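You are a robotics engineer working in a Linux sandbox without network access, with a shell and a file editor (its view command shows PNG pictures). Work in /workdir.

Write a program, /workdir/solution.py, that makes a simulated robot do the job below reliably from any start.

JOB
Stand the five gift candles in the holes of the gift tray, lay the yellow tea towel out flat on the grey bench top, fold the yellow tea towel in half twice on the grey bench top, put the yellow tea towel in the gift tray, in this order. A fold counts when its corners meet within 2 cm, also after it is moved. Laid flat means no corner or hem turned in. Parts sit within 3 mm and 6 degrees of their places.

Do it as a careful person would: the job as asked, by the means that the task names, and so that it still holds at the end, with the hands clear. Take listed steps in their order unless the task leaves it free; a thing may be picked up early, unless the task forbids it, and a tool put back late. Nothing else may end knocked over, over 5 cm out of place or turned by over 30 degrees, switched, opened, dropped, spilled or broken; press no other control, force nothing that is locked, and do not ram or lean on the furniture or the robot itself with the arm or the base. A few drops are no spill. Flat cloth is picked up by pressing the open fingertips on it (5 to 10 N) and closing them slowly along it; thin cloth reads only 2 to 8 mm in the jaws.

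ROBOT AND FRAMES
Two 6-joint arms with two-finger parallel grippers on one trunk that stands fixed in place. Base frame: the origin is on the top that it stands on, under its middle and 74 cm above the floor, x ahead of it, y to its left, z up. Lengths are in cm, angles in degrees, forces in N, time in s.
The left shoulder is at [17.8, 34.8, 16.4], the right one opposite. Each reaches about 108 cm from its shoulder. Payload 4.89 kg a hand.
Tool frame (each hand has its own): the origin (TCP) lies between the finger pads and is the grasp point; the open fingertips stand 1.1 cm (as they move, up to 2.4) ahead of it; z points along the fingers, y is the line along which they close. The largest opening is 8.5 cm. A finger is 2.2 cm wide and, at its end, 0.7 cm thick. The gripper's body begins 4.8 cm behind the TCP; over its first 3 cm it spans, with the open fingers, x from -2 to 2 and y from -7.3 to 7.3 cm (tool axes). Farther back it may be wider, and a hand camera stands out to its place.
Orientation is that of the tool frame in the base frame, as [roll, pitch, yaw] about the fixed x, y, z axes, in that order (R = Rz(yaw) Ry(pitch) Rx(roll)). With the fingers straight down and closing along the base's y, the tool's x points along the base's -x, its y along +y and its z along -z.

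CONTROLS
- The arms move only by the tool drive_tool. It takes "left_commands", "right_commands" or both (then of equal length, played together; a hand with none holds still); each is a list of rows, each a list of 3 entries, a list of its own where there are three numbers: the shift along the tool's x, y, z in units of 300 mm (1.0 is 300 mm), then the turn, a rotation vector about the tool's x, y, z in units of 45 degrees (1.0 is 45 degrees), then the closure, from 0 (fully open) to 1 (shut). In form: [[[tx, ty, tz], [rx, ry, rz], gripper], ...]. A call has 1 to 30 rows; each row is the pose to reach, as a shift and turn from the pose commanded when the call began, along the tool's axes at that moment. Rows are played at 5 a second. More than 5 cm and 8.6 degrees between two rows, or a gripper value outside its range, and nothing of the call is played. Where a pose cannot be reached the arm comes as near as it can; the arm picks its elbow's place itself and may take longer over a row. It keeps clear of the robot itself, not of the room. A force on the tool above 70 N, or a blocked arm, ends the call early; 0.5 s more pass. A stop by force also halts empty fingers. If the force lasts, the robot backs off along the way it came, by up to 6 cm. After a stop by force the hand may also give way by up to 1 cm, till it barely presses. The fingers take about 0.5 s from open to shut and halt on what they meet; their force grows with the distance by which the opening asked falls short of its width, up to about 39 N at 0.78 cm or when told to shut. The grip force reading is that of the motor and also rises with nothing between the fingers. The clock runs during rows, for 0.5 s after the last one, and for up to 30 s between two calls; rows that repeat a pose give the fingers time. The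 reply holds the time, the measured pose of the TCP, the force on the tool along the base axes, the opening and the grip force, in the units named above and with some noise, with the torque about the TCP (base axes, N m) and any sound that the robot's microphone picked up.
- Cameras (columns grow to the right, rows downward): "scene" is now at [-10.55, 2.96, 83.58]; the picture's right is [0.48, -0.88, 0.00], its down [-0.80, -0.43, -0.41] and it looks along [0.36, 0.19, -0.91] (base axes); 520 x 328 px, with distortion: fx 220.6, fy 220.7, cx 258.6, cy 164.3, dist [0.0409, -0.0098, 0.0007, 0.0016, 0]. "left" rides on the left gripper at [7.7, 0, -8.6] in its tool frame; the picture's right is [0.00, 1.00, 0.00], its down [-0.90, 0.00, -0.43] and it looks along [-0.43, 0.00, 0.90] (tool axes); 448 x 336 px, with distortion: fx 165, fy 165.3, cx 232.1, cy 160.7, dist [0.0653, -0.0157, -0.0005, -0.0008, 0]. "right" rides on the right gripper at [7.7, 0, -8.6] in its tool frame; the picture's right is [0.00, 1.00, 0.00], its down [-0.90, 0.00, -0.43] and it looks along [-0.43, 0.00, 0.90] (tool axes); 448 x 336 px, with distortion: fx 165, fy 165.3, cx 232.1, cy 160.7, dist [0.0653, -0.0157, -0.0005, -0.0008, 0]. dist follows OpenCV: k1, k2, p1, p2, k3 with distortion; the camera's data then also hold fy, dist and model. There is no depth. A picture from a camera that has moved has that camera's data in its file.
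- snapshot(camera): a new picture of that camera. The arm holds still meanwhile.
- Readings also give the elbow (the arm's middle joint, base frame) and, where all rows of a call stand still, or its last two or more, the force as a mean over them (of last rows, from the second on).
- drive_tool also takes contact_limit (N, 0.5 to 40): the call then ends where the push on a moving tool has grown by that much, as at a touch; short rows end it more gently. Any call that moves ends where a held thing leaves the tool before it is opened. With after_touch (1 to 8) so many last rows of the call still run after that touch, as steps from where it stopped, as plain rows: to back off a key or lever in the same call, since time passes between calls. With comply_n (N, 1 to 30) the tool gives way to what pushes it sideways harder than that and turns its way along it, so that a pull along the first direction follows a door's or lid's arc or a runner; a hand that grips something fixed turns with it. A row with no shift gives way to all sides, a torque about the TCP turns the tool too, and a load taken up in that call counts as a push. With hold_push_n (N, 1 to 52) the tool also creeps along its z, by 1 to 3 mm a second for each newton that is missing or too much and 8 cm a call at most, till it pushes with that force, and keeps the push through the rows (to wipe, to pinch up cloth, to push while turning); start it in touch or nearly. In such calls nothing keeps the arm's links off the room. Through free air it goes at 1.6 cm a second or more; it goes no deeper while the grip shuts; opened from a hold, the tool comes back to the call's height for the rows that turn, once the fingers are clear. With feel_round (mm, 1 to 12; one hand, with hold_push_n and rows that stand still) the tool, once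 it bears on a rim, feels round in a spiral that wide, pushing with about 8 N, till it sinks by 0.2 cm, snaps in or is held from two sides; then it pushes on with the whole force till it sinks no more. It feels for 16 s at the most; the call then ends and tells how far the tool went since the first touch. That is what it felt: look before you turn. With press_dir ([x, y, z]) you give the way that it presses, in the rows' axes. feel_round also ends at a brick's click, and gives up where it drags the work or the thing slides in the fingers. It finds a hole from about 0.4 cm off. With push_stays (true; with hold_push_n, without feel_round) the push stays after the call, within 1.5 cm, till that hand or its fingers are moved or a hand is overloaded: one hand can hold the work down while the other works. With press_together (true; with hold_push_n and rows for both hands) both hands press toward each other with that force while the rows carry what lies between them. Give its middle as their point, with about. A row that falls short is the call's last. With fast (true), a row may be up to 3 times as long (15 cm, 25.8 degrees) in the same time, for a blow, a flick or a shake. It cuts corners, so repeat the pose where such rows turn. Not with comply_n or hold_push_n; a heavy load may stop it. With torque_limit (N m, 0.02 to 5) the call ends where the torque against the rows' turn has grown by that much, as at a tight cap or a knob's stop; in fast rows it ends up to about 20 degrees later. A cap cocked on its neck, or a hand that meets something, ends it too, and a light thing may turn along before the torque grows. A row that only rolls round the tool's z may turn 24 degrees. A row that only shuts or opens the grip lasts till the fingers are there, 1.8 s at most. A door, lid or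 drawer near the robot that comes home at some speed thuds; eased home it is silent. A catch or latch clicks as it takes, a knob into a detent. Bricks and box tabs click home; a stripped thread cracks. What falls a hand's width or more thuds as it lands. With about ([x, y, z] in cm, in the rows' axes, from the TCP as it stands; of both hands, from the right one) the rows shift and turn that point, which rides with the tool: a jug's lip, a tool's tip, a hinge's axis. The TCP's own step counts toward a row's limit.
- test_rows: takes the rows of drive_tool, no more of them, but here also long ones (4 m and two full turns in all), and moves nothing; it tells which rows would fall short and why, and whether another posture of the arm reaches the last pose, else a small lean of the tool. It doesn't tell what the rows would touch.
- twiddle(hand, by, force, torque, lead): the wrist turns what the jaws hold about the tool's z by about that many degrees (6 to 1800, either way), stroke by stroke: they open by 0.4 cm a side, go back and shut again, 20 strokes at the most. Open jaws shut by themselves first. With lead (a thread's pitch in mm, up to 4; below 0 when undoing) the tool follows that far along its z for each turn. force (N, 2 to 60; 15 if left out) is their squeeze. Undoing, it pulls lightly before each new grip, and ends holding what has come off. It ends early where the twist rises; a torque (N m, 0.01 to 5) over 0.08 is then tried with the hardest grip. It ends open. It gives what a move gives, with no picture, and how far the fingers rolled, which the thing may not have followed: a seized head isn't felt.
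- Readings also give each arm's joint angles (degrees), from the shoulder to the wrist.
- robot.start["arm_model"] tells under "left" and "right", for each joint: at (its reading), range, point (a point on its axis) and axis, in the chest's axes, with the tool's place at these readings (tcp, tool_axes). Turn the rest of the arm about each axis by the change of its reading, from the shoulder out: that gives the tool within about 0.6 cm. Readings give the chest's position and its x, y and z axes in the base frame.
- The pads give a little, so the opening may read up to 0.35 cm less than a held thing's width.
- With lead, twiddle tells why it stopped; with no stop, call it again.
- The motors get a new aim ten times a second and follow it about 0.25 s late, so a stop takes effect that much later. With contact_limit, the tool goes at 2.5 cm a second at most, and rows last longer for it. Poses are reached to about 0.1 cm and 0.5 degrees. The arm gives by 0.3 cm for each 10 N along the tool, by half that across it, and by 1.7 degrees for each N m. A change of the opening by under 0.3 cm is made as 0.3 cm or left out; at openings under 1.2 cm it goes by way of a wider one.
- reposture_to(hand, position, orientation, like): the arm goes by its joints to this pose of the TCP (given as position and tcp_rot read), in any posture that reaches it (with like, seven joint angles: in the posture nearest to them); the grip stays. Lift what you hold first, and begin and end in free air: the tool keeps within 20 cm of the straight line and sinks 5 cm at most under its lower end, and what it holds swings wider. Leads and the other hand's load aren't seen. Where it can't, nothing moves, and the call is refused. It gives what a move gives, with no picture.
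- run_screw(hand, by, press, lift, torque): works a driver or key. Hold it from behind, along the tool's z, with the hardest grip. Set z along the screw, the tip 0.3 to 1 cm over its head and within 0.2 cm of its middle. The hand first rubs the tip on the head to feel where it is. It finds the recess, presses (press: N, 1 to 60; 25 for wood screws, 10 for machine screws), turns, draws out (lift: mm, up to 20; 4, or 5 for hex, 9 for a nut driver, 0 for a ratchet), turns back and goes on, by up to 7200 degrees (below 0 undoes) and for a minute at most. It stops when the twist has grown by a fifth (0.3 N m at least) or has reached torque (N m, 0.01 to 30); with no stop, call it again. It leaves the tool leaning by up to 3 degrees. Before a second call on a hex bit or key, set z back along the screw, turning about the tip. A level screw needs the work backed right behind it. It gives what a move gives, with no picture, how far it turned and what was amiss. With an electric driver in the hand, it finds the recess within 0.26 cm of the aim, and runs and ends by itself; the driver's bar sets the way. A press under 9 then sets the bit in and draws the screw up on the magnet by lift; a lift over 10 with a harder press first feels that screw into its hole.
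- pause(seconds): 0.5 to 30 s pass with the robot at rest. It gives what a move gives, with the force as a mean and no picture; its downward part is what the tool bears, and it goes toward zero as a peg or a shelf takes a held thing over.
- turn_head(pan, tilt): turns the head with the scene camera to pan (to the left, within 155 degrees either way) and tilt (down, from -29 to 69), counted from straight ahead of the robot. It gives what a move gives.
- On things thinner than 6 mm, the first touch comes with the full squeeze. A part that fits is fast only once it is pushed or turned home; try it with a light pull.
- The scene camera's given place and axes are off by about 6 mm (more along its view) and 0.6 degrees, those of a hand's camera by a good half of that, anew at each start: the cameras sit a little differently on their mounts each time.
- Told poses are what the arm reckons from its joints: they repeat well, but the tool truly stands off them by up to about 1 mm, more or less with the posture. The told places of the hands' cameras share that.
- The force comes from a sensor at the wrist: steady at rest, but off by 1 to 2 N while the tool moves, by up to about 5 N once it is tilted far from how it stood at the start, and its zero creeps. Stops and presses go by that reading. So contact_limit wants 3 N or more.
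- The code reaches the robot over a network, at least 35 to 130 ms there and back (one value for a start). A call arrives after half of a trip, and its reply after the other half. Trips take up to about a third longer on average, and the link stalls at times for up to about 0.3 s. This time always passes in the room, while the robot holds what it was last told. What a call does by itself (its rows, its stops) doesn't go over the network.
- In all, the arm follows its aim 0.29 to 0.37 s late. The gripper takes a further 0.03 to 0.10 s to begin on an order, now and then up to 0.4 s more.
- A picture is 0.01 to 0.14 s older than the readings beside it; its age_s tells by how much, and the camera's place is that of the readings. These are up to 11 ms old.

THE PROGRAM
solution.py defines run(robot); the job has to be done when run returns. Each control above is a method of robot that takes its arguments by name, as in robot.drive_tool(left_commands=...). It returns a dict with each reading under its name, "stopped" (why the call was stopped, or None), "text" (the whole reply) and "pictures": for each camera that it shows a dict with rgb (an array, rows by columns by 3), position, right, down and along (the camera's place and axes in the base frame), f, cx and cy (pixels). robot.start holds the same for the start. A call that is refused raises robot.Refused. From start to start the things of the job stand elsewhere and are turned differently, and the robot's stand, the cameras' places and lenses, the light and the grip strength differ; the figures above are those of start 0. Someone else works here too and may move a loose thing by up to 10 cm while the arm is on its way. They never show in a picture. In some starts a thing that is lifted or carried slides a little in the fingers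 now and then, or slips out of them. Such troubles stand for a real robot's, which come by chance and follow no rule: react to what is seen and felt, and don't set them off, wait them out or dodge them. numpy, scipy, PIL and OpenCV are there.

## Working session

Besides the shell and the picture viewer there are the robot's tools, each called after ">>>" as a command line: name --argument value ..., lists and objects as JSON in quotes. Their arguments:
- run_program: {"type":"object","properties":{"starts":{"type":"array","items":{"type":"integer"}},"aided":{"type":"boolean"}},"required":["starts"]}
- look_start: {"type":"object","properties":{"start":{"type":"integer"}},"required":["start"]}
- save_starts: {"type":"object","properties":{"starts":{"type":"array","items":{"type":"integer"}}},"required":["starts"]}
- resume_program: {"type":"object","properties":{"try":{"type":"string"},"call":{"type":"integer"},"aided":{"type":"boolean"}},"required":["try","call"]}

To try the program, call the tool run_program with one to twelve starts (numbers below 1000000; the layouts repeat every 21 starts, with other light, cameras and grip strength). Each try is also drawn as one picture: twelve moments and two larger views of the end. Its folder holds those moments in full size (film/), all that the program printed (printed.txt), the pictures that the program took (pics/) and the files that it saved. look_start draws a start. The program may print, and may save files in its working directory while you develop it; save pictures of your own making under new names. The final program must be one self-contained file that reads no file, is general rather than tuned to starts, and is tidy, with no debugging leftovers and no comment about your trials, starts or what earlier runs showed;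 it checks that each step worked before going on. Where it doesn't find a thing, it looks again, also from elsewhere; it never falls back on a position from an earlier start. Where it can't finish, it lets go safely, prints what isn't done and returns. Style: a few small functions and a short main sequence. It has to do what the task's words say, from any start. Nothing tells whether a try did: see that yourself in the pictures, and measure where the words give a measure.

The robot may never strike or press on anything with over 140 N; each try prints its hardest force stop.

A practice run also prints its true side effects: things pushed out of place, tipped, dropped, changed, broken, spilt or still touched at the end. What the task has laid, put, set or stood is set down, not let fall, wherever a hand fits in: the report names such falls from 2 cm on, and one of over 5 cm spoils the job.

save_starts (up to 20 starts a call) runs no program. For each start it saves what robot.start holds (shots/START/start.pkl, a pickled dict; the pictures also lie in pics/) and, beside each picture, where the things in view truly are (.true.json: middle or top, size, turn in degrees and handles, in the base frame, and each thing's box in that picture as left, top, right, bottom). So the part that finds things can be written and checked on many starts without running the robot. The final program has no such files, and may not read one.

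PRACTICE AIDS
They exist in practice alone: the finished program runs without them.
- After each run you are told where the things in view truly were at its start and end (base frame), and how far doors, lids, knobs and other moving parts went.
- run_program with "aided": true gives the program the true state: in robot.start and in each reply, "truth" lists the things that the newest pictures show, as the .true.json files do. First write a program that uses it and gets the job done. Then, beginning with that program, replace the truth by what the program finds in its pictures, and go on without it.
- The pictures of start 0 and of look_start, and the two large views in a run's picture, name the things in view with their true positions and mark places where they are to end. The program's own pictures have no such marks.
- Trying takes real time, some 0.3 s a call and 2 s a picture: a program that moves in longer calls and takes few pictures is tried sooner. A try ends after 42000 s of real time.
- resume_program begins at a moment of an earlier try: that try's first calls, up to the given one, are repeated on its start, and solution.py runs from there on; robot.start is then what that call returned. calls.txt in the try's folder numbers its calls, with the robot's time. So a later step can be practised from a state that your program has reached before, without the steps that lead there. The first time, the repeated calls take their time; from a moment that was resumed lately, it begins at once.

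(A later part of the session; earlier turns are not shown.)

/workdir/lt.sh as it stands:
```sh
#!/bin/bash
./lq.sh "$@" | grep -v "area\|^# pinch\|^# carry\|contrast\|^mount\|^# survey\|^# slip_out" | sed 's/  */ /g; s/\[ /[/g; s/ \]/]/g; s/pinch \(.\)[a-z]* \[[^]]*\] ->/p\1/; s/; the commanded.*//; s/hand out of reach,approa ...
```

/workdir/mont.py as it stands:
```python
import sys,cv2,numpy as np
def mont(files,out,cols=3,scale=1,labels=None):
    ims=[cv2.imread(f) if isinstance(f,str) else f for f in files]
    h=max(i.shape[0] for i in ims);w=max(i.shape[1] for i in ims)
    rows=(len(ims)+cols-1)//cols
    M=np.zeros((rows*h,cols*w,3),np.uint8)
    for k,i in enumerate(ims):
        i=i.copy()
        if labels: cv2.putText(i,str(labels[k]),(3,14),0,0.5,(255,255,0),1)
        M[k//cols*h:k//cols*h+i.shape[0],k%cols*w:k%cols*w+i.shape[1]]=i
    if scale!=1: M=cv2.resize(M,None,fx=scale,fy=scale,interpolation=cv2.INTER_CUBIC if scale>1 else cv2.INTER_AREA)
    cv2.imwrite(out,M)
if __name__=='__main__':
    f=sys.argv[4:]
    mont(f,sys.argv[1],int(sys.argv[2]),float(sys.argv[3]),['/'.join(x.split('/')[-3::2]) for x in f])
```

```bash
cd /workdir; cat src/e_towel.py
```

```text
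# ---------------------------------------------------------------- seeing the towel

TOWEL_LENGTH, TOWEL_WIDTH = 49.3, 34.3
LANE = -15.7        # y of the middle of the strip of bench between the tray and the right arm
NEAR_LIMIT = 5.2    # x of the towel's near hem when it just clears the robot
OVERHANG = 2.5      # how far an edge stands out over the bench's front to be taken by its faces
HEAP_AREA = 800     # a towel that covers less than this has no sides to go by


def local_mean(values, where, reach):
    total, weight = (cv2.GaussianBlur(np.float32(layer), (0, 0), reach * TopView.SCALE) for layer in (values * where, where))
    return total / (weight + 1e-6)


def cloth_in(view, allowed):
    """The largest patch of yellow and of the white stripes beside it."""
    red, green, blue = np.moveaxis(view.balanced(), -1, 0)
    yellow = allowed & (blue < 0.72 * green - 0.01) & (green > 0.55 * red) & (green < 1.1 * red)
    yellow = ndimage.binary_opening(yellow, disc(2))
    away = ndimage.distance_transform_edt(~yellow) / view.SCALE
    ground = allowed & (away > 2.7) & (green > 0.35) & (abs(red - blue) < 0.3 * green)
    beside = allowed & (away < np.where(view.xy[..., 0] < BENCH_FRONT, 2.7, 0.5))
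    bright = red > 0.55 * local_mean(red, ground, 1.5) + 0.45 * local_mean(red, yellow, 1.5)
    cloth = cv2.morphologyEx(np.uint8(yellow | beside & bright), cv2.MORPH_CLOSE, disc(view.SCALE))
    labels, count = ndimage.label(cloth)
    sizes = ndimage.sum(yellow, labels, range(1, count + 1))
    if count == 0 or sizes.max() < 5 * view.SCALE ** 2:
        raise Failed("the towel is not in view")
    return ndimage.binary_fill_holes(labels == 1 + sizes.argmax())


class Towel:
    """The towel's outline in one picture, or the part of it that lies around a place."""

    def __init__(self, picture, tray, around=None):
        self.view = view = TopView(picture, 0.2)
        allowed = ~view.covered_by(tray.box(half=TRAY_HALF + 0.9))
        allowed &= (view.xy[..., 0] < BENCH_FRONT + 12) & (view.xy[..., 1] > LANE - 27)
        if around is not None:
            allowed &= norm(view.xy - around, axis=-1) < 9
        self.mask = cloth_in(view, allowed)
        self.area, self.middle = self.mask.sum() / view.SCALE ** 2, view.xy[self.mask].mean(0)
        cells = cv2.findContours(np.uint8(self.mask), cv2.RETR_EXTERNAL, cv2.CHAIN_APPROX_NONE)[0][0][:, 0]
        self.outline = view.xy[cells[:, 1], cells[:, 0]]
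        self.yellowness = np.log(view.balanced()) @ [0, 1, -1]
        slope = np.tensordot([1, 1j], np.gradient(self.yellowness), 1)
        self.grain = -slope ** 2 * (ndimage.distance_transform_edt(self.mask) > view.SCALE)
        stripes = np.angle(self.grain.sum(), deg=True) / 2
        self.lengthwise, self.skew = abs(stripes) < 45, wrap(stripes, 90)
        self.far, self.near = (np.array([self.corner(self.skew + a), self.corner(self.skew - a)]) for a in (45, 135))

    def tip(self, toward):
        """The point of the outline that lies farthest toward a bearing."""
        return self.outline[np.argmax(self.outline @ heading(toward))]

    def corner(self, toward):
        """The square corner that points toward a bearing."""
        near = self.outline[norm(self.outline - self.tip(toward), axis=1) < 3.5]
        return sum(np.quantile(near @ heading(a), 0.85) * heading(a) for a in (toward - 45, toward + 45))

    def misfit(self, length, width):
        """How far the outline is from a whole rectangle of this length along x and this width."""
        sides = [*(norm(self.far - self.near, axis=1) - length),
                 *(norm(np.diff([self.far, self.near], axis=1), axis=2)[:, 0] - width)]
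        blunt = [norm(self.outline - corner, axis=1).min() for corner in (*self.far, *self.near)]
        log("misfit", np.array(sides), np.array(blunt), round((self.area - length * width) / (length + width), 2))  # dbg
        return np.abs([*sides, *blunt, (self.area - length * width) / (length + width)]).max()

    def covers(self, xy):
        return sample(self.mask, self.view.cells(xy)[None, None]).item() > 0.5

    def edge_from(self, tip, sense):
        """Points of the outline 1 cm apart, going round from a tip; sense 1 is clockwise."""
        points = np.roll(self.outline[::-sense], -norm(self.outline[::-sense] - tip, axis=1).argmin(), axis=0)[::3]
        way = np.r_[0, np.cumsum(norm(np.diff(points, axis=0), axis=1))]
        return np.transpose([np.interp(range(40), way, values) for values in points.T])

    def stripes_at(self, xy):
        """The bearing of the stripes around a place, and how nearly parallel they are there."""
        grain = self.grain[norm(self.view.xy - xy, axis=-1) < 8]
        return np.angle(grain.sum(), deg=True) / 2, abs(grain.sum()) / (abs(grain).sum() + 1e-9)

    def hems_from(self, tip):
        """The two edges that leave a tip, each with its worth as a hem to hang the towel from.

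        At one of the towel's own corners they run straight along and across the stripes, with a white stripe
        just inside the first. Hung from a whole short hem the towel falls open; hung from a long one, a short one does.
        """
        stripes, parallel = self.stripes_at(tip)
        edges = np.array([self.edge_from(tip, sense) for sense in (1, -1)])
        legs = bearing((edges[:, [5, 10]] - edges[:, [1, 4]]).T) + (0, 90)
        errors = np.r_[wrap(legs - legs[0, 0] + wrap(legs[0, 0] - stripes, 90)).ravel(), 80 * (1 - parallel)]
        first_along = abs(wrap(legs[0, 0] - stripes, 180)) < 45
        long, short = edges if first_along else edges[::-1]
        bands = long[2:9] + np.multiply.outer([[1.4], [3.4]], unit(short[6] - short[1]))
        white, yellow = sample(self.yellowness, self.view.cells(bands)).mean(1)
        likely = (1 if white < 0.6 * yellow else 0.5) / (1 + np.mean(errors ** 2) / 50)
        return [(2 * likely, up_to_bend(long)[:25]), (likely * (3 if len(up_to_bend(short)) > 28 else 1), up_to_bend(short))]


def up_to_bend(edge):
    bends = abs(wrap(bearing((edge[8:] - edge[5:-3]).T) - bearing((edge[5:-3] - edge[:-8]).T)))
    return edge[:6 + np.argmax(np.r_[bends[:29], 90] > 50)]


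def survey_towel(rig, tray):
    """The towel as seen from above; a tray that has strayed is first put back."""
    for _ in range(2):
        park(rig, "left")
        picture = look_at(rig, "right", (32, LANE), 54)
        seen = find_tray(picture)
        if seen.is_at(tray):
            break
        slide_tray(rig, tray)
    towel = Towel(picture, seen)
    show_towel(rig, towel, "survey", *towel.far, *towel.near)  # dbg
    return towel


# ---------------------------------------------------------------- sliding the towel

def skimming(pose, opening, gap):
    """The pose raised or lowered so that its lowest fingertip is `gap` above the bench."""
    return at_height(pose, gap + abs(tool_axes(pose)[2]) @ [1.1, opening / 2 + 0.7, finger_reach(opening)])


def press_on(rig, poses):
    """Sets the fingertips down on what lies under them."""
    rig.move({hand: skimming(pose, rig.opening[hand], 1.6) for hand, pose in poses.items()}, step=2)
    rig.move({hand: rig.pose(hand) for hand in poses}, least=9, hold_push_n=7)


def slide(rig, places, pivot, *steps):
    """Moves the cloth under the fingertips; a step is (where the pivot goes, how far the cloth is turned by then)."""
    stops = np.array([[*pivot, 0]] + [[*xy, turn] for xy, turn in steps])
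    stops = np.concatenate([np.linspace(a, b, 2 + int(abs(b - a)[2] / 15)) for a, b in zip(stops, stops[1:])])
    paths = {}
    for hand, place in places.items():
        arm = place - pivot
        paths[hand] = np.array([pose_at(xy + norm(arm) * heading(bearing(arm) + turn), 2, turn - stops[-1, 2] / 2)
                                for *xy, turn in stops])
        paths[hand][:, 3] = max(rig.stance(hand, pose, [0])[3] for pose in paths[hand])
    rig.move({hand: rig.stance(hand, at_height(path[0], 11)) for hand, path in paths.items()}, 6)
    press_on(rig, {hand: path[0] for hand, path in paths.items()})
    rig.move({hand: path[1:] + rig.pose(hand) - path[0] for hand, path in paths.items()}, step=0.6, hold_push_n=8)
    rig.move({hand: rig.stance(hand, shifted(rig.pose(hand), 6 * UP)) for hand in paths})


def clear_tray(rig, tray):
    """Slides the towel away if it lies against the tray or over it."""
    for _ in range(3):
        towel = survey_towel(rig, tray)
        nearest = towel.outline[tray.distance(towel.outline).argmin()]
        if tray.distance(nearest) > 1.6:
            return
        cloth = towel.view.xy[ndimage.binary_erosion(towel.mask, disc(8)) & (tray.distance(towel.view.xy) > 6)]
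        place = min(cloth, key=lambda xy: norm(xy - nearest), default=towel.middle)
        slide(rig, {"right": place}, place, (place + 9 * unit((42, LANE - 15) - place), 0))


def pull_in(rig, tray):
    """Slides the towel toward the robot until it no longer hangs over the bench's front."""
    for _ in range(3):
        towel = survey_towel(rig, tray)
        hem, room = towel.near.mean(0), towel.tip(180)[0] - NEAR_LIMIT
        if towel.tip(0)[0] < BENCH_FRONT + 0.3 or room < 0.6:
            return towel
        if towel.area > HEAP_AREA and towel.lengthwise and towel.covers(hem + (7, 0)):
            place, shift = hem + (7, 0), (-room, LANE - TOWEL_WIDTH / 2 - towel.near[1, 1])
        else:
            place, shift = towel.middle, (-min(room, 7), LANE - towel.middle[1])
        slide(rig, {"right": place}, place, (place + shift, 0))
    return survey_towel(rig, tray)


def push_out(rig, tray):
    """Slides the towel until its far edge stands out over the bench's front."""
    for _ in range(4):
        towel = survey_towel(rig, tray)
        left, right = towel.far
        if abs(towel.far[:, 0] - BENCH_FRONT - OVERHANG + 0.3).max() < 0.9 and abs(left[1] + 1.5) < 4.5:
            return towel
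        goal = (BENCH_FRONT + OVERHANG + 0.1, np.clip(left[1], -2, 1.5))
        places = {"left": np.minimum(left - (8, 3), (BENCH_FRONT, -1.5)), "right": right - (8, -3)}
        slide(rig, places, left, (goal, 90 - bearing(left - right)))
    raise Failed("the towel does not slide to the bench's edge")


def turn_folded(rig, towel):
    """Gives the once folded towel a quarter turn."""
    slide(rig, {"left": towel.middle + (-8, 11), "right": towel.middle + (8, -11)}, towel.middle,
          ((38, -19), -20), ((38, -19), -50), ((BENCH_FRONT - TOWEL_WIDTH / 2, -13), -90 - towel.skew))


# ---------------------------------------------------------------- holding the towel

def hem_pose(rig, hand, xy, z, pitch, ahead=0.0, opening=0.0):
    """The pose with the wrist tipped toward `ahead` by about `pitch`, and the lower fingertip at xy and z."""
    for more in (0, 8, -8, 16, -16, 24, -24, 32, -32, 40):
        pose = pose_at(xy, z, ahead - 90 * SIDE[hand], (pitch + more) * heading(ahead))
        _, across, along = tool_axes(pose).T
        pose = shifted(pose, -SIDE[hand] * opening / 2 * across - finger_reach(opening) * along)
        if rig.margin(hand, pose) > 0.3:
            return pose
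    raise Failed(f"the {hand} hand can't hold the towel at {np.round(xy)}")


def fingertips(rig):
    return np.array([rig.pose(hand)[:3] + finger_reach(0) * tool_axes(rig.pose(hand))[:, 2] for hand in HANDS])


def span_of(rig):
    return norm(np.subtract(*fingertips(rig)))


def holds_cloth(rig, hand):
    return rig.opening[hand] == 0 and rig.width(hand) > 0.08


def carry(rig, paths, step, **options):
    rig.move(paths, step=step, **options)
    if not all(holds_cloth(rig, hand) for hand in paths):
        raise Failed("the towel is not in the fingers")
    if step < 1.6 and len(paths) > 1: rig.picture("right"); log_towel(rig, "carry")  # dbg


def carry_edge(rig, origin, steps, ahead=0.0, span=None, step=1.5, **options):
    """Moves both hands side by side, facing `ahead`; a step is (way ahead from the origin, height, pitch)."""
    aside = (span or span_of(rig)) / 2 * heading(ahead + 90)
    carry(rig, {hand: [hem_pose(rig, hand, origin + way * heading(ahead) + SIDE[hand] * aside, z, pitch, ahead)
                       for way, z, pitch in steps] for hand in HANDS}, step, **options)


def slip_out(rig, ahead, *shifts):
    """Lifts the upper fingers and draws the lower ones away; a shift is (way ahead, way up)."""
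    tips = dict(zip(HANDS, fingertips(rig)))
    pitch = {hand: rig.pose(hand)[3:5] @ heading(ahead) for hand in HANDS}
    for part in ([(0, 0)], shifts):
        rig.move({hand: [hem_pose(rig, hand, tip[:2] + way * heading(ahead), tip[2] + up, pitch[hand], ahead, 3)
                         for way, up in part] for hand, tip in tips.items()}, 3, step=1.2, least=4)
    rig.picture("right"); log_towel(rig, "slip_out")  # dbg


def grip_corners(rig, ys):
    """Comes from outside the bench and closes on the overhang at these two y. Lets go unless both hands hold it."""
    def poses(*places, opening=7):
        return {hand: [hem_pose(rig, hand, (BENCH_FRONT + out, y), z, 50, 0, opening) for out, z in places]
                for hand, y in zip(HANDS, ys)}

    way_in = (2, 9), (5.5, 2), (5.5, -3.5), (1.4, -3.5), (1.3, -0.3), (0.9, 0.3)
    rig.move(poses(*way_in[:3]), 7, settle=2)
    rig.move(poses(*way_in[3:]), step=0.8)
    rig.move(poses((0.5, 0.3), opening=0), 0, least=12, settle=1)
    log("widths", [rig.width(hand) for hand in HANDS])  # dbg
    if all(holds_cloth(rig, hand) for hand in HANDS):
        return True
    rig.move(poses(*way_in[::-1]), 7, step=1.2)
    return False


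def take_far_edge(rig, tray, length, inset=1.6):
    """Takes the far corners by their faces; gives how much of the towel's length is left outside the jaws."""
    for _ in range(3):
        towel = push_out(rig, tray)
        if grip_corners(rig, towel.far[:, 1] + (-inset, inset)):
            return np.clip(BENCH_FRONT - 0.3 - towel.near[:, 0].mean(), length - 3.2, length - 1.2)
    raise Failed("the fingers don't get hold of the towel's corners")


def hang(rig, xy, length, clearance=1.5):
    """Lifts the held edge until the cloth hangs still above xy."""
    carry_edge(rig, fingertips(rig).mean(0)[:2], [(0, 6, 40)], step=2.5)
    carry_edge(rig, xy, [(0, length - 8, 0)], step=2.5)
    carry_edge(rig, xy, [(0, length + clearance, 0)], step=0.8)
    rig.pause(1.5)


def lay_down(rig, landing, length, ahead=0.0, floor=0.0, pitches=(0, 20)):
    """Lowers the hanging cloth while moving ahead, so that it lies flat from the landing place on."""
    places = (0, length + 1.5), (2, length), (8, length - 4), (length - 2, 6), (length, 1.1)
    steps = [(way, floor + z, np.interp(way, (0, length - 2), pitches)) for way, z in places]
    carry_edge(rig, landing, steps, ahead)


# ---------------------------------------------------------------- spreading the towel

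def pinches(rig, hand, tray, towel, edge, yaw):
    """The poses and strokes along an edge that leave room for one finger on the cloth and one beside it."""
    found = []
    for place, onward in zip(edge[1:11], edge[6:]):
        outward = bearing(onward - place) + 90
        outward += 180 * towel.covers((place + onward) / 2 + 1.5 * heading(outward))
        inner, outer = place - 3.6 * heading(outward), place + heading(outward)
        if towel.covers(inner) and inner[0] < BENCH_FRONT - 1 and min(map(tray.distance, (inner, outer))) > 1.5:
            turned = yaw + wrap(outward + 90 - yaw, 180)
            for lean in (0, 15, -15, 30, -30, 42, -42):
                pose = pose_at((inner + outer) / 2, 2.5, turned, lean * heading(turned))
                if min(rig.margin(hand, pose), rig.margin(hand, at_height(pose, 11))) > 0.3:
                    found.append((pose, inner - outer))
                    break
    return found


def making_way(rig, left, right):
    """The left hand's pose, tipped outward if the right hand works between it and the robot."""
    if left[0] - right[0] < left[1] - right[1]:
        return left
    return max((pose_at(left, left[2], left[5], 30 * heading(way)) for way in (0, 30, 60, 90)),
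               key=lambda pose: min(rig.margin("left", pose), 1))


def choose_hem(rig, tray, towel):
    """The pinches on the most promising edge, for both hands if they have room, and the hand at its corner."""
    tips = np.unique([towel.tip(toward) for toward in range(0, 360, 15)], axis=0)
    hems = [(worth * RANDOM.uniform(0.8, 1.2), edge) for tip in tips for worth, edge in towel.hems_from(tip)]
    rim = towel.edge_from(towel.tip(-20), -1)[:32]
    for worth, edge in sorted(hems + [(0.3, rim)], key=lambda hem: -hem[0]):
        for at_corner in sorted(HANDS, key=lambda hand: SIDE[hand] * (edge[-1] - edge[0])[1]):
            ends = dict(zip(HANDS, (edge, edge[::-1])[::SIDE[at_corner]]))
            turn = wrap(bearing(ends["left"][0] - ends["right"][0]) - 90)
            plan = {hand: pinches(rig, hand, tray, towel, ends[hand], turn - SIDE[hand] * 90) for hand in HANDS}
            if not all(plan.values()) or abs(turn) > 120:
                continue
            left, right = (plan[hand][0][0] for hand in HANDS)
            if rig.apart(making_way(rig, left, right), right) > 16:
                log("hem", round(worth, 2), len(edge), at_corner, round(turn)); HEM[:] = worth, edge  # dbg
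                return plan, at_corner
    return {"right": pinches(rig, "right", tray, towel, rim, 90)}, "right"


def pinch_edge(rig, hand, places):
    """Holds the cloth down with one finger and scoops its edge up with the other."""
    for pose, stroke in places[:5:2]:
        rig.move({hand: at_height(pose, 11)}, norm(stroke))
        press_on(rig, {hand: pose})
        rig.move({hand: shifted(rig.pose(hand), stroke / 2)}, 0, least=14, settle=2, hold_push_n=7)
        log("pinch", hand, rig.pose(hand), "->", rig.width(hand))  # dbg
        rig.move({hand: shifted(rig.pose(hand), 0.6 * UP)})
        if holds_cloth(rig, hand):
            return
    raise Failed(f"the {hand} hand can't get hold of the towel's edge")


def stretch(rig):
    """Lifts the towel clear of the bench and draws it taut between the hands; gives their distance."""
    carry_edge(rig, (40, LANE), [(0, 51, 0)], span=span_of(rig) - 1, step=2.5)
    carry_edge(rig, (40, LANE), [(0, 51, 0)], span=58, step=0.5, contact_limit=3.5)
    log("span", round(span_of(rig), 1))  # dbg
    return span_of(rig) - 1


def drag_on(rig, span, at_corner):
    """Lowers the towel in front of the bench and draws it on over the edge, which strokes it open."""
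    steps = (62, 51, 0), (62, 20, 0), (48, 14, 0), (32, 8, 0), (25, 7, 0), (21, 1.5, 0)
    span = span if span < TOWEL_WIDTH else 24
    carry_edge(rig, (0, LANE + SIDE[at_corner] * max(30 - span, 0) / 3), steps, span=span, step=2.5)
    slip_out(rig, 0, (-2.5, 0), (1, 2), (1, 8))


def set_down(rig):
    """Lays whatever cloth the hands still hold on the bench and lets go of it."""
    holding = [hand for hand in HANDS if holds_cloth(rig, hand)]
    places = {hand: (LANE + 9 * SIDE[hand] * (len(holding) - 1)) for hand in holding}
    for hand in set(HANDS) - set(holding):
        rig.grip([hand], FULL_OPENING)
        park(rig, hand)
    if holding:
        rig.move({hand: [rig.stance(hand, pose_at((x, y), z, -90 * SIDE[hand])) for x, z in ((48, 45), (27, 3.5))]
                  for hand, y in places.items()}, step=2.5)
        rig.grip(holding, 6)
        park(rig, *holding)


def spread_once(rig, tray, towel):
    """Hangs the towel from its best edge and lays it down again."""
    lacking = TOWEL_WIDTH - norm(np.subtract(*towel.far))
    log("spread", round(towel.area), "lengthwise" if towel.lengthwise else "crosswise", round(lacking, 1))  # dbg
    if towel.lengthwise and towel.area > 1200 and -1.5 < lacking < 3:
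        length = take_far_edge(rig, tray, TOWEL_LENGTH, 1.8 + max(lacking, 0))
        hang(rig, (22, LANE), length)
        lay_down(rig, (22, LANE), length)
        return slip_out(rig, 0, (3, 2), (0, 8))
    plan, at_corner = choose_hem(rig, tray, towel)
    show_towel(rig, towel, "pinch", *[places[0][0][:2] for places in plan.values() if places])  # dbg
    park(rig, "right")
    if "left" not in plan:
        pinch_edge(rig, "right", plan["right"])
        return set_down(rig)
    pinch_edge(rig, "left", plan["left"])
    rig.move({"left": making_way(rig, rig.pose("left"), plan["right"][0][0])})
    pinch_edge(rig, "right", plan["right"])
    drag_on(rig, stretch(rig), at_corner)


def spread_towel(rig, tray):
    for _ in range(14):
        try:
            towel = pull_in(rig, tray)
            if towel.misfit(TOWEL_LENGTH, TOWEL_WIDTH) < 1.3:
                return
            spread_once(rig, tray, towel)
        except Failed as trouble:
            log("TROUBLE", trouble)  # dbg
            set_down(rig)
    raise Failed("the towel does not lie flat")


# ---------------------------------------------------------------- folding the towel

def lower_hem(rig, tray, near):
    """The middle of the hem that lies under the held one, and the bearing square to it."""
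    left, right = (Towel(rig.picture(hand), tray, near + (0, SIDE[hand] * span_of(rig) / 2)).corner(45 * SIDE[hand])
                   for hand in HANDS)
    log("under", left, right)  # dbg
    return (left + right) / 2, bearing(left - right) - 90


def fold(rig, tray, length, width):
    """Takes up the far edge, draws the other on over the bench's front, and lays the first back on it."""
    free = take_far_edge(rig, tray, length)
    held = length - free
    log("held", round(held, 2))  # dbg
    hem = np.array([BENCH_FRONT, fingertips(rig)[:, 1].mean()])
    carry_edge(rig, hem, [(1.5, 6, 40), (4.5, free - 12, 0), (5.5, free + 1, 0), (5.5, free - 6, 0)], step=2)
    for way in np.arange(0, 9, 2.5) + 2 * np.sqrt(free):
        carry_edge(rig, (BENCH_FRONT, hem[1]), [(-way, free - 4, 0)], step=1.2)
        hem, ahead = lower_hem(rig, tray, np.array([BENCH_FRONT - 5, hem[1]]))
        if hem[0] < BENCH_FRONT - 2:
            break
    low = free - length / 2 - 3
    # On this slope the upper half hangs straight down, so it doesn't pull the crease away from the middle.
    slope = [(0.5 - held - z, z, pitch) for z, pitch in ((low, 10), (10, 15), (4, 45))]
    carry_edge(rig, hem, [(-length / 2 - 2, low + 1, 10), *slope[:2]], ahead, step=1.2)
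    hem, ahead = lower_hem(rig, tray, hem)
    carry_edge(rig, hem, [slope[2], (-held - 1, 1.4, 50)], ahead, step=0.8)
    slip_out(rig, ahead, (4, 0), (4, 7))
    towel = survey_towel(rig, tray)
    log_fold(rig)  # dbg
    if towel.misfit(length / 2, width) > 2.2:
        raise Failed("the towel's corners don't meet")
    return towel


def put_in_tray(rig, tray):
    """Carries the folded towel by its open edge and lays it on the tray's floor, clear of the candles."""
    length = take_far_edge(rig, tray, TOWEL_WIDTH / 2)
    ahead = wrap(tray.yaw + 45, 180) - 45
    landing = tray.points([FLOOR_MIDDLE[0] - 0.9, 0, 0])[:2] - 9.4 * heading(ahead)
    carry_edge(rig, fingertips(rig).mean(0)[:2], [(0, 6, 40), (-8, length + 8, 30)], step=2)
    carry_edge(rig, (42, 3), [(0, length + 8, 30)], ahead / 2)
    carry_edge(rig, landing, [(2, length + 8, 30), (1, length + 2.5, 30)], ahead)
    lay_down(rig, landing, length, ahead, 0.5, (30, 30))
    slip_out(rig, ahead, (2, 1), (2.5, 9))
    park(rig, *HANDS)
    dump("tray_survey", TopView(look_at(rig, "left", tray.middle, 40), 1).rgb[360:40:-1, 640:290:-1]); log_fold(rig)  # dbg


def pack_towel(rig, tray):
    for _ in range(3):
        spread_towel(rig, tray)
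        log("STAGE flat", rig.robot.n)  # dbg
        try:
            turn_folded(rig, fold(rig, tray, TOWEL_LENGTH, TOWEL_WIDTH))
            fold(rig, tray, TOWEL_WIDTH, TOWEL_LENGTH / 2)
            return put_in_tray(rig, tray)
        except Failed as trouble:
            print("Starting over with the towel:", trouble)
            log("TROUBLE", trouble)  # dbg
            set_down(rig)
    raise Failed("the folded towel is not in the tray")
```

```bash
cd /workdir; cat src/a_core.py src/dbg.py
```

```text
"""Stands five candles in the gift tray, then spreads and folds the tea towel and lays it in the tray.

Lengths are in cm, angles in degrees. A hand's pose is [x, y, z, lean_x, lean_y, yaw]: the fingers
point down and are turned by yaw, then the wrist is tipped toward (lean_x, lean_y).
"""
import contextlib
import itertools

import cv2
import numpy as np
from numpy.linalg import norm
from scipy import ndimage, optimize
from scipy.spatial.transform import Rotation

HANDS = ("left", "right")
SIDE = {"left": 1, "right": -1}
UP = np.array([0.0, 0.0, 1.0])
BENCH_FRONT, BACK_WALL, LEFT_WALL = 55.0, -23.6, 83.0
CAMERA_ON_TOOL = np.array([7.7, 0.0, -8.6])
FULL_OPENING = 8.5


class Failed(Exception):
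    """A step did not work."""


# ---------------------------------------------------------------- geometry

def heading(angle):
    return np.array([np.cos(np.radians(angle)), np.sin(np.radians(angle))])


def bearing(vector):
    return np.degrees(np.arctan2(vector[1], vector[0]))


def wrap(angle, period=360.0):
    return (angle + period / 2) % period - period / 2


def unit(vector):
    return vector / np.maximum(norm(vector, axis=-1, keepdims=True), 1e-9)


def pose_at(xy, z, yaw=0.0, lean=(0.0, 0.0)):
    return np.array([xy[0], xy[1], z, lean[0], lean[1], yaw], float)


def shifted(pose, shift):
    return pose + np.r_[shift, np.zeros(6 - len(shift))]


def at_height(pose, z):
    return shifted(pose, UP * (z - pose[2]))


def tool_axes(pose):
    lean = Rotation.from_rotvec([-pose[4], pose[3], 0], degrees=True)
    return (lean * Rotation.from_euler("z", pose[5], degrees=True)).as_matrix() * [-1, 1, -1]


def pose_from(position, axes, near_yaw=0.0):
    back = -axes[:, 2]
    pose = pose_at(position, position[2], 0, unit(back[:2]) * bearing([back[2], norm(back[:2])]))
    turned = tool_axes(pose).T @ axes[:, 0]
    pose[5] = near_yaw + wrap(-bearing(turned) - near_yaw)
    return pose


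def segment_distance(points, a, b):
    along = np.clip((points - a) @ (b - a) / ((b - a) @ (b - a)), 0, 1)
    return norm(points - a - along[..., None] * (b - a), axis=-1)


# ---------------------------------------------------------------- the robot

def rows_from(start, poses, openings):
    axes = tool_axes(start)
    return [[(axes.T @ (pose - start)[:3] / 30).tolist(),
             (Rotation.from_matrix(axes.T @ tool_axes(pose)).as_rotvec(degrees=True) / 45).tolist(),
             float(np.clip(1 - opening / FULL_OPENING, 0, 1))] for pose, opening in zip(poses, openings)]


class Rig:
    """The robot, driven by poses in the base frame."""

    def __init__(self, robot):
        self.robot, self.state = robot, robot.start
        self.yaw = dict.fromkeys(HANDS, 0.0)
        self.opening = {hand: min(self.width(hand), FULL_OPENING) for hand in HANDS}
        self.mount = {camera: np.zeros(6) for camera in HANDS}
        self.base = {hand: np.add(robot.start["arm_model"][hand]["point"][0], robot.start["chest position"])
                     for hand in HANDS}

    def pose(self, hand):
        axes = Rotation.from_euler("xyz", self.state[hand + "_tcp_rot"], degrees=True).as_matrix()
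        return pose_from(self.state[hand + "_position"], axes, self.yaw[hand])

    def width(self, hand):
        return self.state[hand + "_width"]

    def wrench(self, hand):
        """The force on the tool in N and the torque about its TCP in N cm."""
        return np.array([self.state[hand + "_wrist_force"], self.state[hand + "_torque"]]) * [[1], [100]]

    def pause(self, seconds):
        self.state = self.robot.pause(seconds=seconds)

    def picture(self, hand):
        reply = self.robot.snapshot(camera=hand)
        self.truth = reply.get("truth")  # dbg
        return remounted(dict(reply["pictures"][hand], hand=hand), self.mount[hand])

    def margin(self, hand, pose):
        """How far the arm is from its limits, from itself, the head's post and the walls."""
        mirror = np.array([1, -1 if hand == "left" else 1, 1])
        base, tcp = self.base[hand] * mirror, pose[:3] * mirror
        x, y, z = tool_axes(pose).T * mirror
        wrist = tcp - 24.2 * z
        radius = norm((wrist - base)[:2])
        if radius < 15:
            return radius - 35
        out = np.r_[heading(bearing(wrist - base) - np.degrees(np.arcsin(13.4 / radius))), 0]
        side = np.array([-out[1], out[0], 0])
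        link = unit(np.cross(z, side))
        forearm_end = wrist - 10 * link - 12.7 * side
        ahead, above = (forearm_end - base) @ out, (forearm_end - base)[2]
        reach = np.hypot(ahead, above)
        if not 13 < reach < 80:
            return min(reach - 13, 80 - reach) - 1
        shoulder = np.arctan2(ahead, above) - np.arccos((42.5 ** 2 + reach ** 2 - 39.2 ** 2) / (85 * reach))
        elbow = base + 42.5 * (np.sin(shoulder) * out + np.cos(shoulder) * UP)
        roll = bearing([-link @ x, np.cross(-link, x) @ z])
        spread = np.outer((-1, 1), y) * (self.opening[hand] or self.width(hand)) / 2
        parts = np.array([forearm_end, wrist - 10 * link, wrist, tcp - 12 * z, tcp - 6 * z + 4 * y, tcp - 6 * z - 4 * y,
                          *(tcp + spread), tcp + z, tcp + 7.7 * x - 9.6 * z])
        radii = np.array([7.5, 6.8, 5.5, 5, 5.3, 5.3, 3.6, 3.6, 3 if self.opening[hand] else 3 + self.width(hand), 3.7])
        bodies = [(base * [1, 1, 0], base, 7.3), (base, base + 14 * side, 7.1),
                  (base + 13.8 * side, elbow + 13.8 * side, 7.2), (0 * UP, 2 * UP, 5.2), (0 * UP, 85 * UP, 3.5)]
        gaps = [np.min(segment_distance(parts, a, b) - radii) - size for a, b, size in bodies]
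        walls = [min(elbow[0], (elbow + 19.5 * side)[0]) - 7.5 - BACK_WALL,
                 LEFT_WALL - 7 - max((np.array([forearm_end, wrist, parts[-1]]) * mirror)[:, 1])]
        limits = [80 - reach, reach - 13, radius - 19.8, (170 - abs(roll)) / 5, (0.96 - abs(z @ side)) * 50]
        return min(gaps + walls + limits)

    def apart(self, left, right):
        """The least distance between the arms at these poses, as seen from above."""
        lines = []
        for hand, pose in zip(HANDS, (left, right)):
            joints = [pose[:2], pose[:2] - 24.2 * tool_axes(pose)[:2, 2], self.base[hand][:2] - (0, 12 * SIDE[hand])]
            lines.append(np.linspace(joints[:2], joints[1:], 20).reshape(-1, 2))
        return norm(lines[0][:, None] - lines[1], axis=-1).min()

    def stance(self, hand, pose, ways=range(0, 360, 20)):
        """The pose, tipped as little as gives the arm room, toward one of the bearings in `ways`."""
        for lean in (0, 10, 20, 30, 40, 50):
            options = [shifted(pose, np.r_[0, 0, 0, lean * heading(way)]) for way in (ways if lean else [0])]
            best = max(options, key=lambda option: self.margin(hand, option))
            if self.margin(hand, best) > 0.5:
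                return best
        raise Failed(f"the {hand} hand can't reach {pose[:3].round()}")

    def route(self, hands, a, b, depth=3):
        """Poses of the hands that lead from a to b, by a detour where an arm would lack room."""
        between = np.linspace(a, b, 17)
        room = np.array([[self.margin(hand, pose) for hand, pose in zip(hands, poses)] for poses in between])
        lack = (np.minimum(room[[0, -1]].min(0) - 0.5, 0) - room).max(1)
        if depth == 0 or lack.max() <= 0:
            return [b]
        away = 8 * (len(hands) == 1 and min(a[0, 2], b[0, 2]) > 12)
        via = np.array([self.stance(hand, shifted(pose, away * unit((pose[:3] - self.base[hand])[:2])))
                        for hand, pose in zip(hands, between[lack.argmax()])])
        return self.route(hands, a, via, depth - 1) + self.route(hands, via, b, depth - 1)

    def move(self, paths, opening=None, step=4.0, least=1, settle=0, **options):
        """Drives hands through their poses together, `step` cm a row. True if a move that feels its way was stopped."""
        hands = list(paths)
        points = [np.array([self.pose(hand) for hand in hands])]
        opened_by = 0
        for goal in np.stack([np.atleast_2d(path) for path in paths.values()], 1):
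            for corner in self.route(hands, points[-1], goal):
                way = corner - points[-1]
                turn = norm(way[:, 3:5], axis=1) + abs(way[:, 5])
                count = max(least, norm(way[:, :3], axis=1).max() / step, turn.max() / 8)
                points.extend(np.linspace(points[-1], corner, int(np.ceil(count)) + 1)[1:])
            opened_by = opened_by or len(points) - 1
        points = np.array(points + points[-1:] * settle)
        check_path(self, paths, points)  # dbg
        openings = [np.interp(range(len(points)), [0, opened_by], [now, now if opening is None else opening])
                    for now in map(self.opening.get, hands)]
        for first in range(1, len(points), 30):
            commands, part = {}, slice(first, first + 30)
            for k, hand in enumerate(hands):
                commands[hand + "_commands"] = rows_from(points[first - 1, k], points[part, k], openings[k][part])
                self.yaw[hand], self.opening[hand] = points[part, k, 5].mean(), openings[k][part][-1]
            self.state = self.robot.drive_tool(**commands, **options)
            log_move(self, paths)  # dbg
            short = max(norm((self.pose(hand) - goal)[:3]) for hand, goal in zip(hands, points[part][-1]))
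            if "left the tool" in self.state["text"] and all(map(self.opening.get, hands)):
                ends = dict(zip(hands, points[-1]))     # open fingers have only brushed something
                return self.move(ends, opening, step, 1, settle, **options)
            if self.state["stopped"] and options:
                return True
            if self.state["stopped"] or "out of reach" in self.state["text"] and short > 1:
                raise Failed(self.state["stopped"] or "a pose is out of reach")
        return False

    def grip(self, hands, opening):
        self.move({hand: self.pose(hand) for hand in hands}, opening)


def finger_reach(opening):
    """How far the fingertips stand ahead of the TCP."""
    return 2.4 - 1.3 * (opening / FULL_OPENING) ** 2.6


def travel(rig, goals, opening=None):
    """Takes hands to their goals by a way that is clear of the things on the bench."""
    rig.move({hand: [rig.stance(hand, at_height(pose, max(pose[2], 13))) for pose in (rig.pose(hand), goal)] + [goal]
              for hand, goal in goals.items()}, opening, settle=1)


def park(rig, *hands):
    travel(rig, {hand: pose_at((46, 26 if hand == "left" else -52), 22) for hand in hands})


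def look_at(rig, hand, xy, height, yaw=0.0):
    """A picture straight down from this height, with xy in the part that the fingers leave free."""
    pose = pose_at(np.add(xy[:2], (3.3 + height / 3) * heading(yaw)), height - 11, yaw, 25 * heading(yaw))
    travel(rig, {hand: rig.stance(hand, pose)}, FULL_OPENING if rig.opening[hand] else 0)
    return rig.picture(hand)
import pickle, time
T0 = time.time()
def log(*a):
    with np.printoptions(precision=2, suppress=True, linewidth=200):
        print(*a, file=open('log.txt', 'a'))
def check_path(rig, paths, points):
    for k, hand in enumerate(paths):
        m = [rig.margin(hand, p) for p in points[1::2, k]]
        if min(m) < 0: log('   !! margin', hand, round(min(m), 1), points[1::2, k][int(np.argmin(m))])
def log_move(rig, paths):
    s = rig.state
    for h in paths:
        log(f"   . {rig.robot.n} t={s['time']} {h}", rig.pose(h), 'F', s[h + '_wrist_force'], 'w', s[h + '_width'], s[h + '_grip_force'])
    for line in s['text'].split('\n'):
        if not line.startswith(('time', 'left_', 'right_', 'chest', 'head', 'left joints', 'right joints', 'stops so', 'hardest', 'the hardest')) and 'hardest' not in line:
            log('   !' if 'as much as was asked' in line else '   !!', line[:50] if 'as much as was asked' in line else line)
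def truth(rig, name):
    return [t for t in (getattr(rig, 'truth', None) or []) if t['name'] == name and 'centre' in t]
def log_towel(rig, tag):
    t = truth(rig, 'yellow tea towel')
    log('#', tag, 'call', rig.robot.n, 't', rig.state['time'], 'real', round(time.time() - T0), *([t[0]['own_corners'], t[0]['lies_open'], t[0]['top_z']] if t else []))
NDUMP = [0]
def dump(name, rgb):
    cv2.imwrite(f'd{NDUMP[0]:03d}_{name}.png', np.ascontiguousarray(np.clip(rgb, 0, 255).astype(np.uint8)[:, :, ::-1])); NDUMP[0] += 1
def show_towel(rig, towel, tag, *marks):
    log_towel(rig, tag)
    v = towel.view; im = v.rgb.copy()
    cv2.polylines(im, [np.round(v.cells(towel.outline)).astype(np.int32)], True, (0, 0, 255), 1)
    for p in marks:
        cv2.drawMarker(im, tuple(np.round(v.cells(np.array(p))).astype(int).tolist()), (255, 0, 0), 0, 7)
    for t in truth(rig, 'yellow tea towel'):
        for c in t['own_corners']:
            cv2.circle(im, tuple(np.round(v.cells(np.array(c))).astype(int).tolist()), 3, (0, 255, 0), 1)
    log('  area', round(towel.area), *marks)
    dump(tag, im[360:40:-1, 440:90:-1])
class Counted:
    def __init__(self, robot): self.r, self.n, self.start, self.Refused = robot, 0, robot.start, robot.Refused
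    def __getattr__(self, name):
        def call(**k):
            self.n += 1
            return getattr(self.r, name)(**k)
        return call
def make_rig(robot):
    robot = Counted(robot)
    if 'arm_model' not in robot.start:
        robot.start = dict(robot.start, arm_model={'left': {'point': [[6, 42, 0]]}, 'right': {'point': [[6, -42, 0]]}})
    rig = Rig(robot); rig.truth = robot.start.get('truth')
    for h in HANDS:
        if rig.width(h) < 1.2: rig.opening[h] = 0
    return rig
def log_candle(rig, tag, *cs):
    T = truth(rig, 'gift candle'); out = []
    for c in cs:
        if T:
            t = min(T, key=lambda t: norm(t['centre'] - c.middle)); out += [(c.middle - t['centre']) @ tool_axes(rig.pose('left')), f"{c.tilt:.0f}:{t['tilt']} s{c.score:.2f}"]
        else: out += [c.middle, f"{c.tilt:.0f} s{c.score:.2f}"]
    if out: log(' ', tag, rig.robot.n, *out)
def keep(rig, pictures, **k):
    ps = [{a: b for a, b in p.items() if a != 'layers'} for p in (pictures if isinstance(pictures, list) else [pictures])]
    pickle.dump(dict(pictures=ps, truth=rig.truth, pose=rig.pose('left'), n=rig.robot.n, **k), open('keep.pkl', 'ab'))
FITS, WICK, GOAL, HEM = [], [], [], []
OFFSETS = []
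def test_offset():
    o = OFFSETS.pop(0) if OFFSETS else (0, 0)
    if any(o): log('  OFFSET', o)
    return o
def log_fold(rig):
    for t in truth(rig, 'yellow tea towel'):
        c = np.array(t['own_corners']); d = np.sort([norm(a - b) for a, b in itertools.combinations(c, 2)])
        log('STAGE fold', rig.robot.n, d[d < 12].round(1), t['top_z'], t['centre'])
```

```bash
cd /workdir; for s in 43 48 44; do ./lt.sh 037_start$s | tail -4; done; cat lg.py; cat lq.sh
```

```text
STAGE flat 134  !! stopped in row 2 (left hand): the held thing left the tool widths [0.2,0.16] held 2.3 under [49.2 2.4] [50.6 -31.4] under [48.4 2.6] [50.2 -31.2] 
STAGE fold 167 [1.7 1.8] 1.8 [37.2,-14.9,0.2] m[0.56 0.4 0.12 1.31]  !! stopped in row 2 (left hand): the held thing left the tool widths [1.01,0.39] held 3.2 under [53.6 -4.6] [49.4 -27.8] under [52.6 -4.6] [49.4 -28.18] 
STAGE fold 216 [1.5 1.8 2. 2. 2.6 3.2] 3.2 [42.9,-15.3,0.5] m[0.76 0.03 0.69 1.19] widths [0.59,0.43] 
STAGE fold 243 [0.8 1.3 1.8] 4.4 [37.5,24.9,1.1] tray 246 [37.07 19.9] -89.7 [([37.0,19.9,1.5],-90.0)] tray 255 [35.45 21.06] -85.8 [([35.4,21.1,1.5],-86.0)] 
STAGE flat 109 widths [0.16,0.23] held 2.7 under [51.8 0.2] [51.2 -34.2] under [51. 0.18] [51.4 -34.2] 
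STAGE fold 141 [2. 2.3] 1.8 [38.9,-17.1,0.2] m[0.72 0.81 0.14 1.28] widths [0.44,0.29] held 2.0 under [50.6 -0.6] [50.6 -26.] under [50.4 -0.4] [50.6 -26.] 
STAGE fold 181 [0.8 0.9 2. 2.6 2.7 3.1] 2.1 [41.9,-12.8,0.4] m[0.27 0.09 0.97 2.12] widths [0.72,0.33] 
STAGE fold 208 [1.2 9.3] 5.3 [39.8,17.9,1.4] tray 211 [37.07 19.97] 90.1 [([37.1,20.0,1.5],90.0)] tray 220 [37.22 15.4] 94.9 [([37.3,15.4,1.5],95.0)] 
STAGE flat 126 widths [0.2,0.2] held 2.4 under [49.8 1.8] [50.4 -32.4] under [49.6 1.4] [50.2 -32.2] 
STAGE fold 158 [1.2 1.6] 1.9 [37.7,-15.6,0.2] m[0.16 0.37 0.12 1.1]  !! stopped in row 2 (left hand): the held thing left the tool  !! stopped in row 2 (left hand): the held thing left the tool widths [0.24,0.29] held 3.2 under [54.2 -3.2] [51. -26.8] under [53.4 -3.6] [51. -26.6] 
STAGE fold 208 [1.1 1.2 1.4 1.7 1.7 2.1] 4.8 [44.3,-14.2,0.7] m[-0.1 0.45 0.1 -0.33] widths [0.4,0.43] 
STAGE fold 235 [1. 1.1 1.5 1.7 1.8 2.2] 4.9 [33.6,25.0,1.1] tray 238 [33.9 20.07] -90.3 [([34.0,20.0,1.5],-90.0)] tray 247 [30.6 19.16] -104.4 [([30.6,19.1,1.5],-105.0)] 
import sys,re
f=sys.argv[1]; a=int(sys.argv[2]) if len(sys.argv)>2 else 0; b=int(sys.argv[3]) if len(sys.argv)>3 else 9999
n=0
for l in open(f'runs/{f}/log.txt'):
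    m=re.match(r'   \. (\d+) t=(\S+) (\w+) \[(.*?)\] F \[(.*?)\] w (\S+) (\S+)',l)
    if m:
        n=int(m[1]); p=[float(x) for x in m[4].split()]
        l=f"{n} {float(m[2]):.0f}s {m[3][0]} {p[0]:.1f},{p[1]:.1f},{p[2]:.2f} {p[3]:.0f},{p[4]:.0f},{p[5]:.0f} F{m[5].replace(' ','')} w{m[6]} {m[7]}\n"
    if a<=n<=b and not l.startswith('   ! '): print(l[:220].strip())
#!/bin/bash
for r in "$@"; do echo "== $r"; grep -v '^   \. \|^   ! ' runs/$r/log.txt | sed 's/ real [0-9]*//; s/, /,/g' | cut -c1-190; done
```

```bash
cd /workdir; for s in 50 46 13 7; do ./lt.sh 037_start$s | tail -4; done; ls runs/037_start48 runs/037_start48/film; cat sv.py
```

```text
STAGE flat 123 widths [0.2,0.2] held 2.6 under [50. 1.6] [51.2 -32.2] under [49.18 1.6] [50.8 -32.] 
STAGE fold 155 [1.2 1.7] 1.8 [37.7,-15.7,0.2] m[0.11 0.23 0.15 1.16] widths [0.33,0.33] held 2.11 under [49.8 0.6] [52.6 -23.6] under [49.8 0.6] [52.4 -23.4] 
STAGE fold 195 [0.8 1.1 1.2 1.4 1.8 2.] 3.1 [42.5,-12.4,0.5] m[0.34 1.12 -0. 0.38] widths [0.44,0.52] 
STAGE fold 222 [1. 1.3 1.4 1.8 2.6 2.8] 3.6 [31.5,20.9,1.0] tray 225 [35.67 20.85] 0.2 [([35.6,21.0,1.5],0.0)] tray 234 [32.69 16.32] 13.4 [([32.6,16.4,1.5],13.0)] 
STAGE flat 109 widths [0.2,0.15] held 2.39 under [50.4 2.2] [50.8 -32.2] under [49.8 2.] [50.38 -32.] 
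STAGE fold 141 [1.4 1.9] 1.9 [37.6,-15.1,0.2] m[0.57 0.36 0.1 1.11]  !! stopped in row 2 (left hand): the held thing left the tool widths [0.28,0.24] held 2.11 under [53.01 -1.6] [50.4 -25.] under [52.4 -1.8] [50.2 -24.8] 
STAGE fold 182 [0.6 1.2 1.5 1.5 1.6 2.] 4.0 [43.1,-12.3,0.6] m[-0.17 0.33 0.43 0.04]  !! stopped in row 2 (left hand): the held thing left the tool widths [0.64,0.64] 
STAGE fold 210 [1. 1.5 1.6 2. 2. 2.2] 4.5 [34.0,16.6,1.0] tray 213 [34.07 19.97] 89.9 [([34.0,19.9,1.5],90.0)] tray 222 [29.78 16.46] 107.0 [([29.8,16.4,1.5],107.0)] 
STAGE flat 153  !! stopped in row 2 (right hand): the held thing left the tool widths [0.19,0.16] held 2.3 under [50. 2.6] [50.8 -31.78] under [49.8 2.6] [50.8 -31.4] 
STAGE fold 186 [1.4 1.9] 1.9 [37.9,-14.5,0.2] m[0.36 0.53 0.3 1.29]  !! stopped in row 2 (right hand): the held thing left the tool  !! stopped in row 2 (right hand): the held thing left the tool widths [0.35,0.29] held 2.21 under [53.78 -2.] [51.4 -25.4] under [52.8 -2.] [51.4 -25.2] 
STAGE fold 228 [0.8 1.2 1.6 1.7 1.8 1.9] 3.4 [43.7,-12.8,0.5] m[-0.01 0.25 0.33 0.47] widths [0.51,0.45] 
STAGE fold 255 [0.8 1.6 1.8 2. 2. 2.] 3.7 [36.3,17.1,1.0] tray 258 [36.17 19.93] 89.9 [([36.1,20.0,1.5],90.0)] tray 267 [33.02 18.1] 106.6 [([33.0,18.2,1.5],107.0)] 
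STAGE flat 229 widths [0.2,0.2] held 2.3 under [49.2 1.4] [48.4 -32.8] under [49.2 1.38] [48.2 -32.8] 
STAGE fold 261 [0.9 1.3] 1.8 [36.5,-15.4,0.2] m[0.22 -0.01 0.15 1.16] widths [0.41,0.27] held 2.29 under [51.2 0.2] [52.4 -24.4] under [51.2 0.2] [52.2 -24.6] 
STAGE fold 301 [0.7 1.3 1.4 1.4 1.6 1.6] 2.5 [43.1,-12.7,0.4] m[0.39 0.96 0.17 0.5] widths [0.48,0.51] 
STAGE fold 328 [1. 2.3 2.4 2.8 3.3 3.4] 2.6 [33.4,15.8,0.9] tray 331 [34.03 20.03] 89.9 [([34.0,19.9,1.5],90.0)] tray 340 [32.73 18.85] 100.5 [([32.7,18.8,1.5],101.0)] tray 349 [31.07 15.13] 128.9 [([31.0,15.0,1.5],129.0)] 
runs/037_start48:
calls.txt
d000_survey.png
d001_survey.png
d002_survey.png
d003_pinch.png
d004_survey.png
d005_survey.png
d006_survey.png
d007_survey.png
d008_survey.png
d009_survey.png
d010_survey.png
d011_survey.png
d012_survey.png
d013_survey.png
d014_survey.png
d015_survey.png
d016_survey.png
d017_survey.png
d018_survey.png
d019_tray_survey.png
film
film.png
log.txt
pics
printed.txt
solution.py

runs/037_start48/film:
00_0s.png
01_26s.png
02_52s.png
03_77s.png
04_106s.png
05_137s.png
06_176s.png
07_224s.png
08_282s.png
09_357s.png
10_445s.png
11_540s.png
import sys,glob
from mont import mont
f=[x for r in sys.argv[3:] for x in sorted(glob.glob(f'runs/{r}' if r.endswith('png') else f'runs/{r}/d0*.png'))]
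mont(f,'v/a.png',int(sys.argv[1]),float(sys.argv[2]),[x.split('start')[1][:-4] for x in f])
```

```bash
cd /workdir; python3 lg.py 037_start48 109 210 | grep "^#\|under\|held \|STAGE\|widths" | sed 's/ real [0-9]*//; s/, /,/g'
```

```text
# survey call 112 t 278.9 [[55.6,2.0,0.1],[55.4,-32.0,0.1],[6.2,-32.8,0.1],[6.9,1.6,0.1]] 0.98 0.9
# survey call 120 t 296.6 [[57.5,1.7,-0.1],[57.4,-32.2,-0.3],[8.2,-33.2,0.1],[8.3,1.0,0.1]] 0.99 0.8
widths [0.16,0.23]
held 2.7
# carry call 126 t 320.2 [[41.4,1.7,44.3],[41.4,-32.0,44.9],[53.6,-33.9,0.1],[53.4,0.2,0.3]] 0.28 44.9
under [51.8  0.2] [ 51.2 -34.2]
# carry call 131 t 330.4 [[40.2,0.4,11.6],[39.6,-33.2,12.4],[51.6,-33.9,0.2],[51.2,0.3,0.3]] 0.53 12.4
under [51.    0.18] [ 51.4 -34.2]
# carry call 135 t 335.5 [[48.8,0.1,2.6],[49.6,-33.6,2.9],[52.3,-33.9,0.2],[51.2,0.3,0.3]] 0.52 2.9
# slip_out call 138 t 340.1 [[49.2,0.4,0.2],[50.0,-33.7,0.3],[52.3,-33.9,0.1],[51.2,0.4,0.3]] 0.52 1.8
# survey call 141 t 349.6 [[49.2,0.4,0.2],[50.0,-33.7,0.3],[52.3,-33.9,0.1],[51.2,0.4,0.3]] 0.52 1.8
STAGE fold 141 [2.  2.3] 1.8 [38.9,-17.1,0.2]
# survey call 144 t 353.3 [[49.2,0.4,0.2],[50.0,-33.7,0.3],[52.3,-33.9,0.1],[51.2,0.4,0.3]] 0.52 1.8
# survey call 153 t 381.1 [[55.7,-23.4,0.2],[21.3,-23.8,0.3],[21.1,-26.0,0.1],[55.6,-25.4,0.3]] 0.52 1.8
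# survey call 161 t 397.6 [[57.5,-23.3,0.0],[23.2,-23.2,0.3],[23.0,-25.5,0.1],[57.4,-25.2,0.2]] 0.51 1.8
widths [0.44,0.29]
held 2.0
# carry call 167 t 419.4 [[43.6,-23.0,30.9],[50.4,-22.9,0.1],[50.7,-26.0,0.1],[43.6,-24.9,30.9]] 0.14 30.9
under [50.6 -0.6] [ 50.6 -26. ]
# carry call 171 t 425.9 [[39.7,-23.4,12.4],[50.4,-22.8,0.1],[50.7,-26.0,0.1],[39.7,-25.3,12.4]] 0.31 12.4
under [50.4 -0.4] [ 50.6 -26. ]
# carry call 175 t 431.0 [[49.5,-23.3,3.1],[50.4,-22.8,0.1],[50.7,-25.9,0.1],[49.4,-25.2,3.0]] 0.27 3.4
# slip_out call 178 t 435.5 [[49.9,-23.4,0.6],[50.4,-22.8,0.1],[50.7,-25.9,0.1],[50.3,-25.4,0.6]] 0.27 2.1
# survey call 181 t 445.2 [[49.9,-23.4,0.6],[50.4,-22.8,0.1],[50.7,-25.9,0.1],[50.3,-25.4,0.6]] 0.27 2.1
STAGE fold 181 [0.8 0.9 2.  2.6 2.7 3.1] 2.1 [41.9,-12.8,0.4]
# survey call 184 t 448.9 [[49.9,-23.4,0.6],[50.4,-22.8,0.1],[50.7,-25.9,0.1],[50.3,-25.4,0.6]] 0.27 2.1
# survey call 192 t 469.0 [[56.8,-23.2,0.6],[57.3,-22.6,0.0],[57.5,-25.7,-0.4],[57.2,-25.2,0.7]] 0.28 2.1
widths [0.72,0.33]
# carry call 198 t 489.1 [[41.9,10.9,7.2],[52.5,9.3,4.9],[34.0,-6.8,24.7],[34.4,-6.3,24.6]] 0.11 24.7
# carry call 200 t 494.9 [[43.6,29.2,2.3],[48.3,20.2,0.6],[24.3,23.3,19.2],[25.1,23.5,19.1]] 0.12 19.2
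# carry call 202 t 499.3 [[43.0,27.5,1.7],[48.0,19.9,0.6],[24.4,9.7,3.7],[25.2,9.9,3.7]] 0.27 5.3
# slip_out call 205 t 504.0 [[42.9,27.6,1.7],[48.0,19.9,0.6],[24.4,7.6,0.6],[25.3,8.2,1.1]] 0.29 5.3
STAGE fold 208 [1.2 9.3] 5.3 [39.8,17.9,1.4]
```

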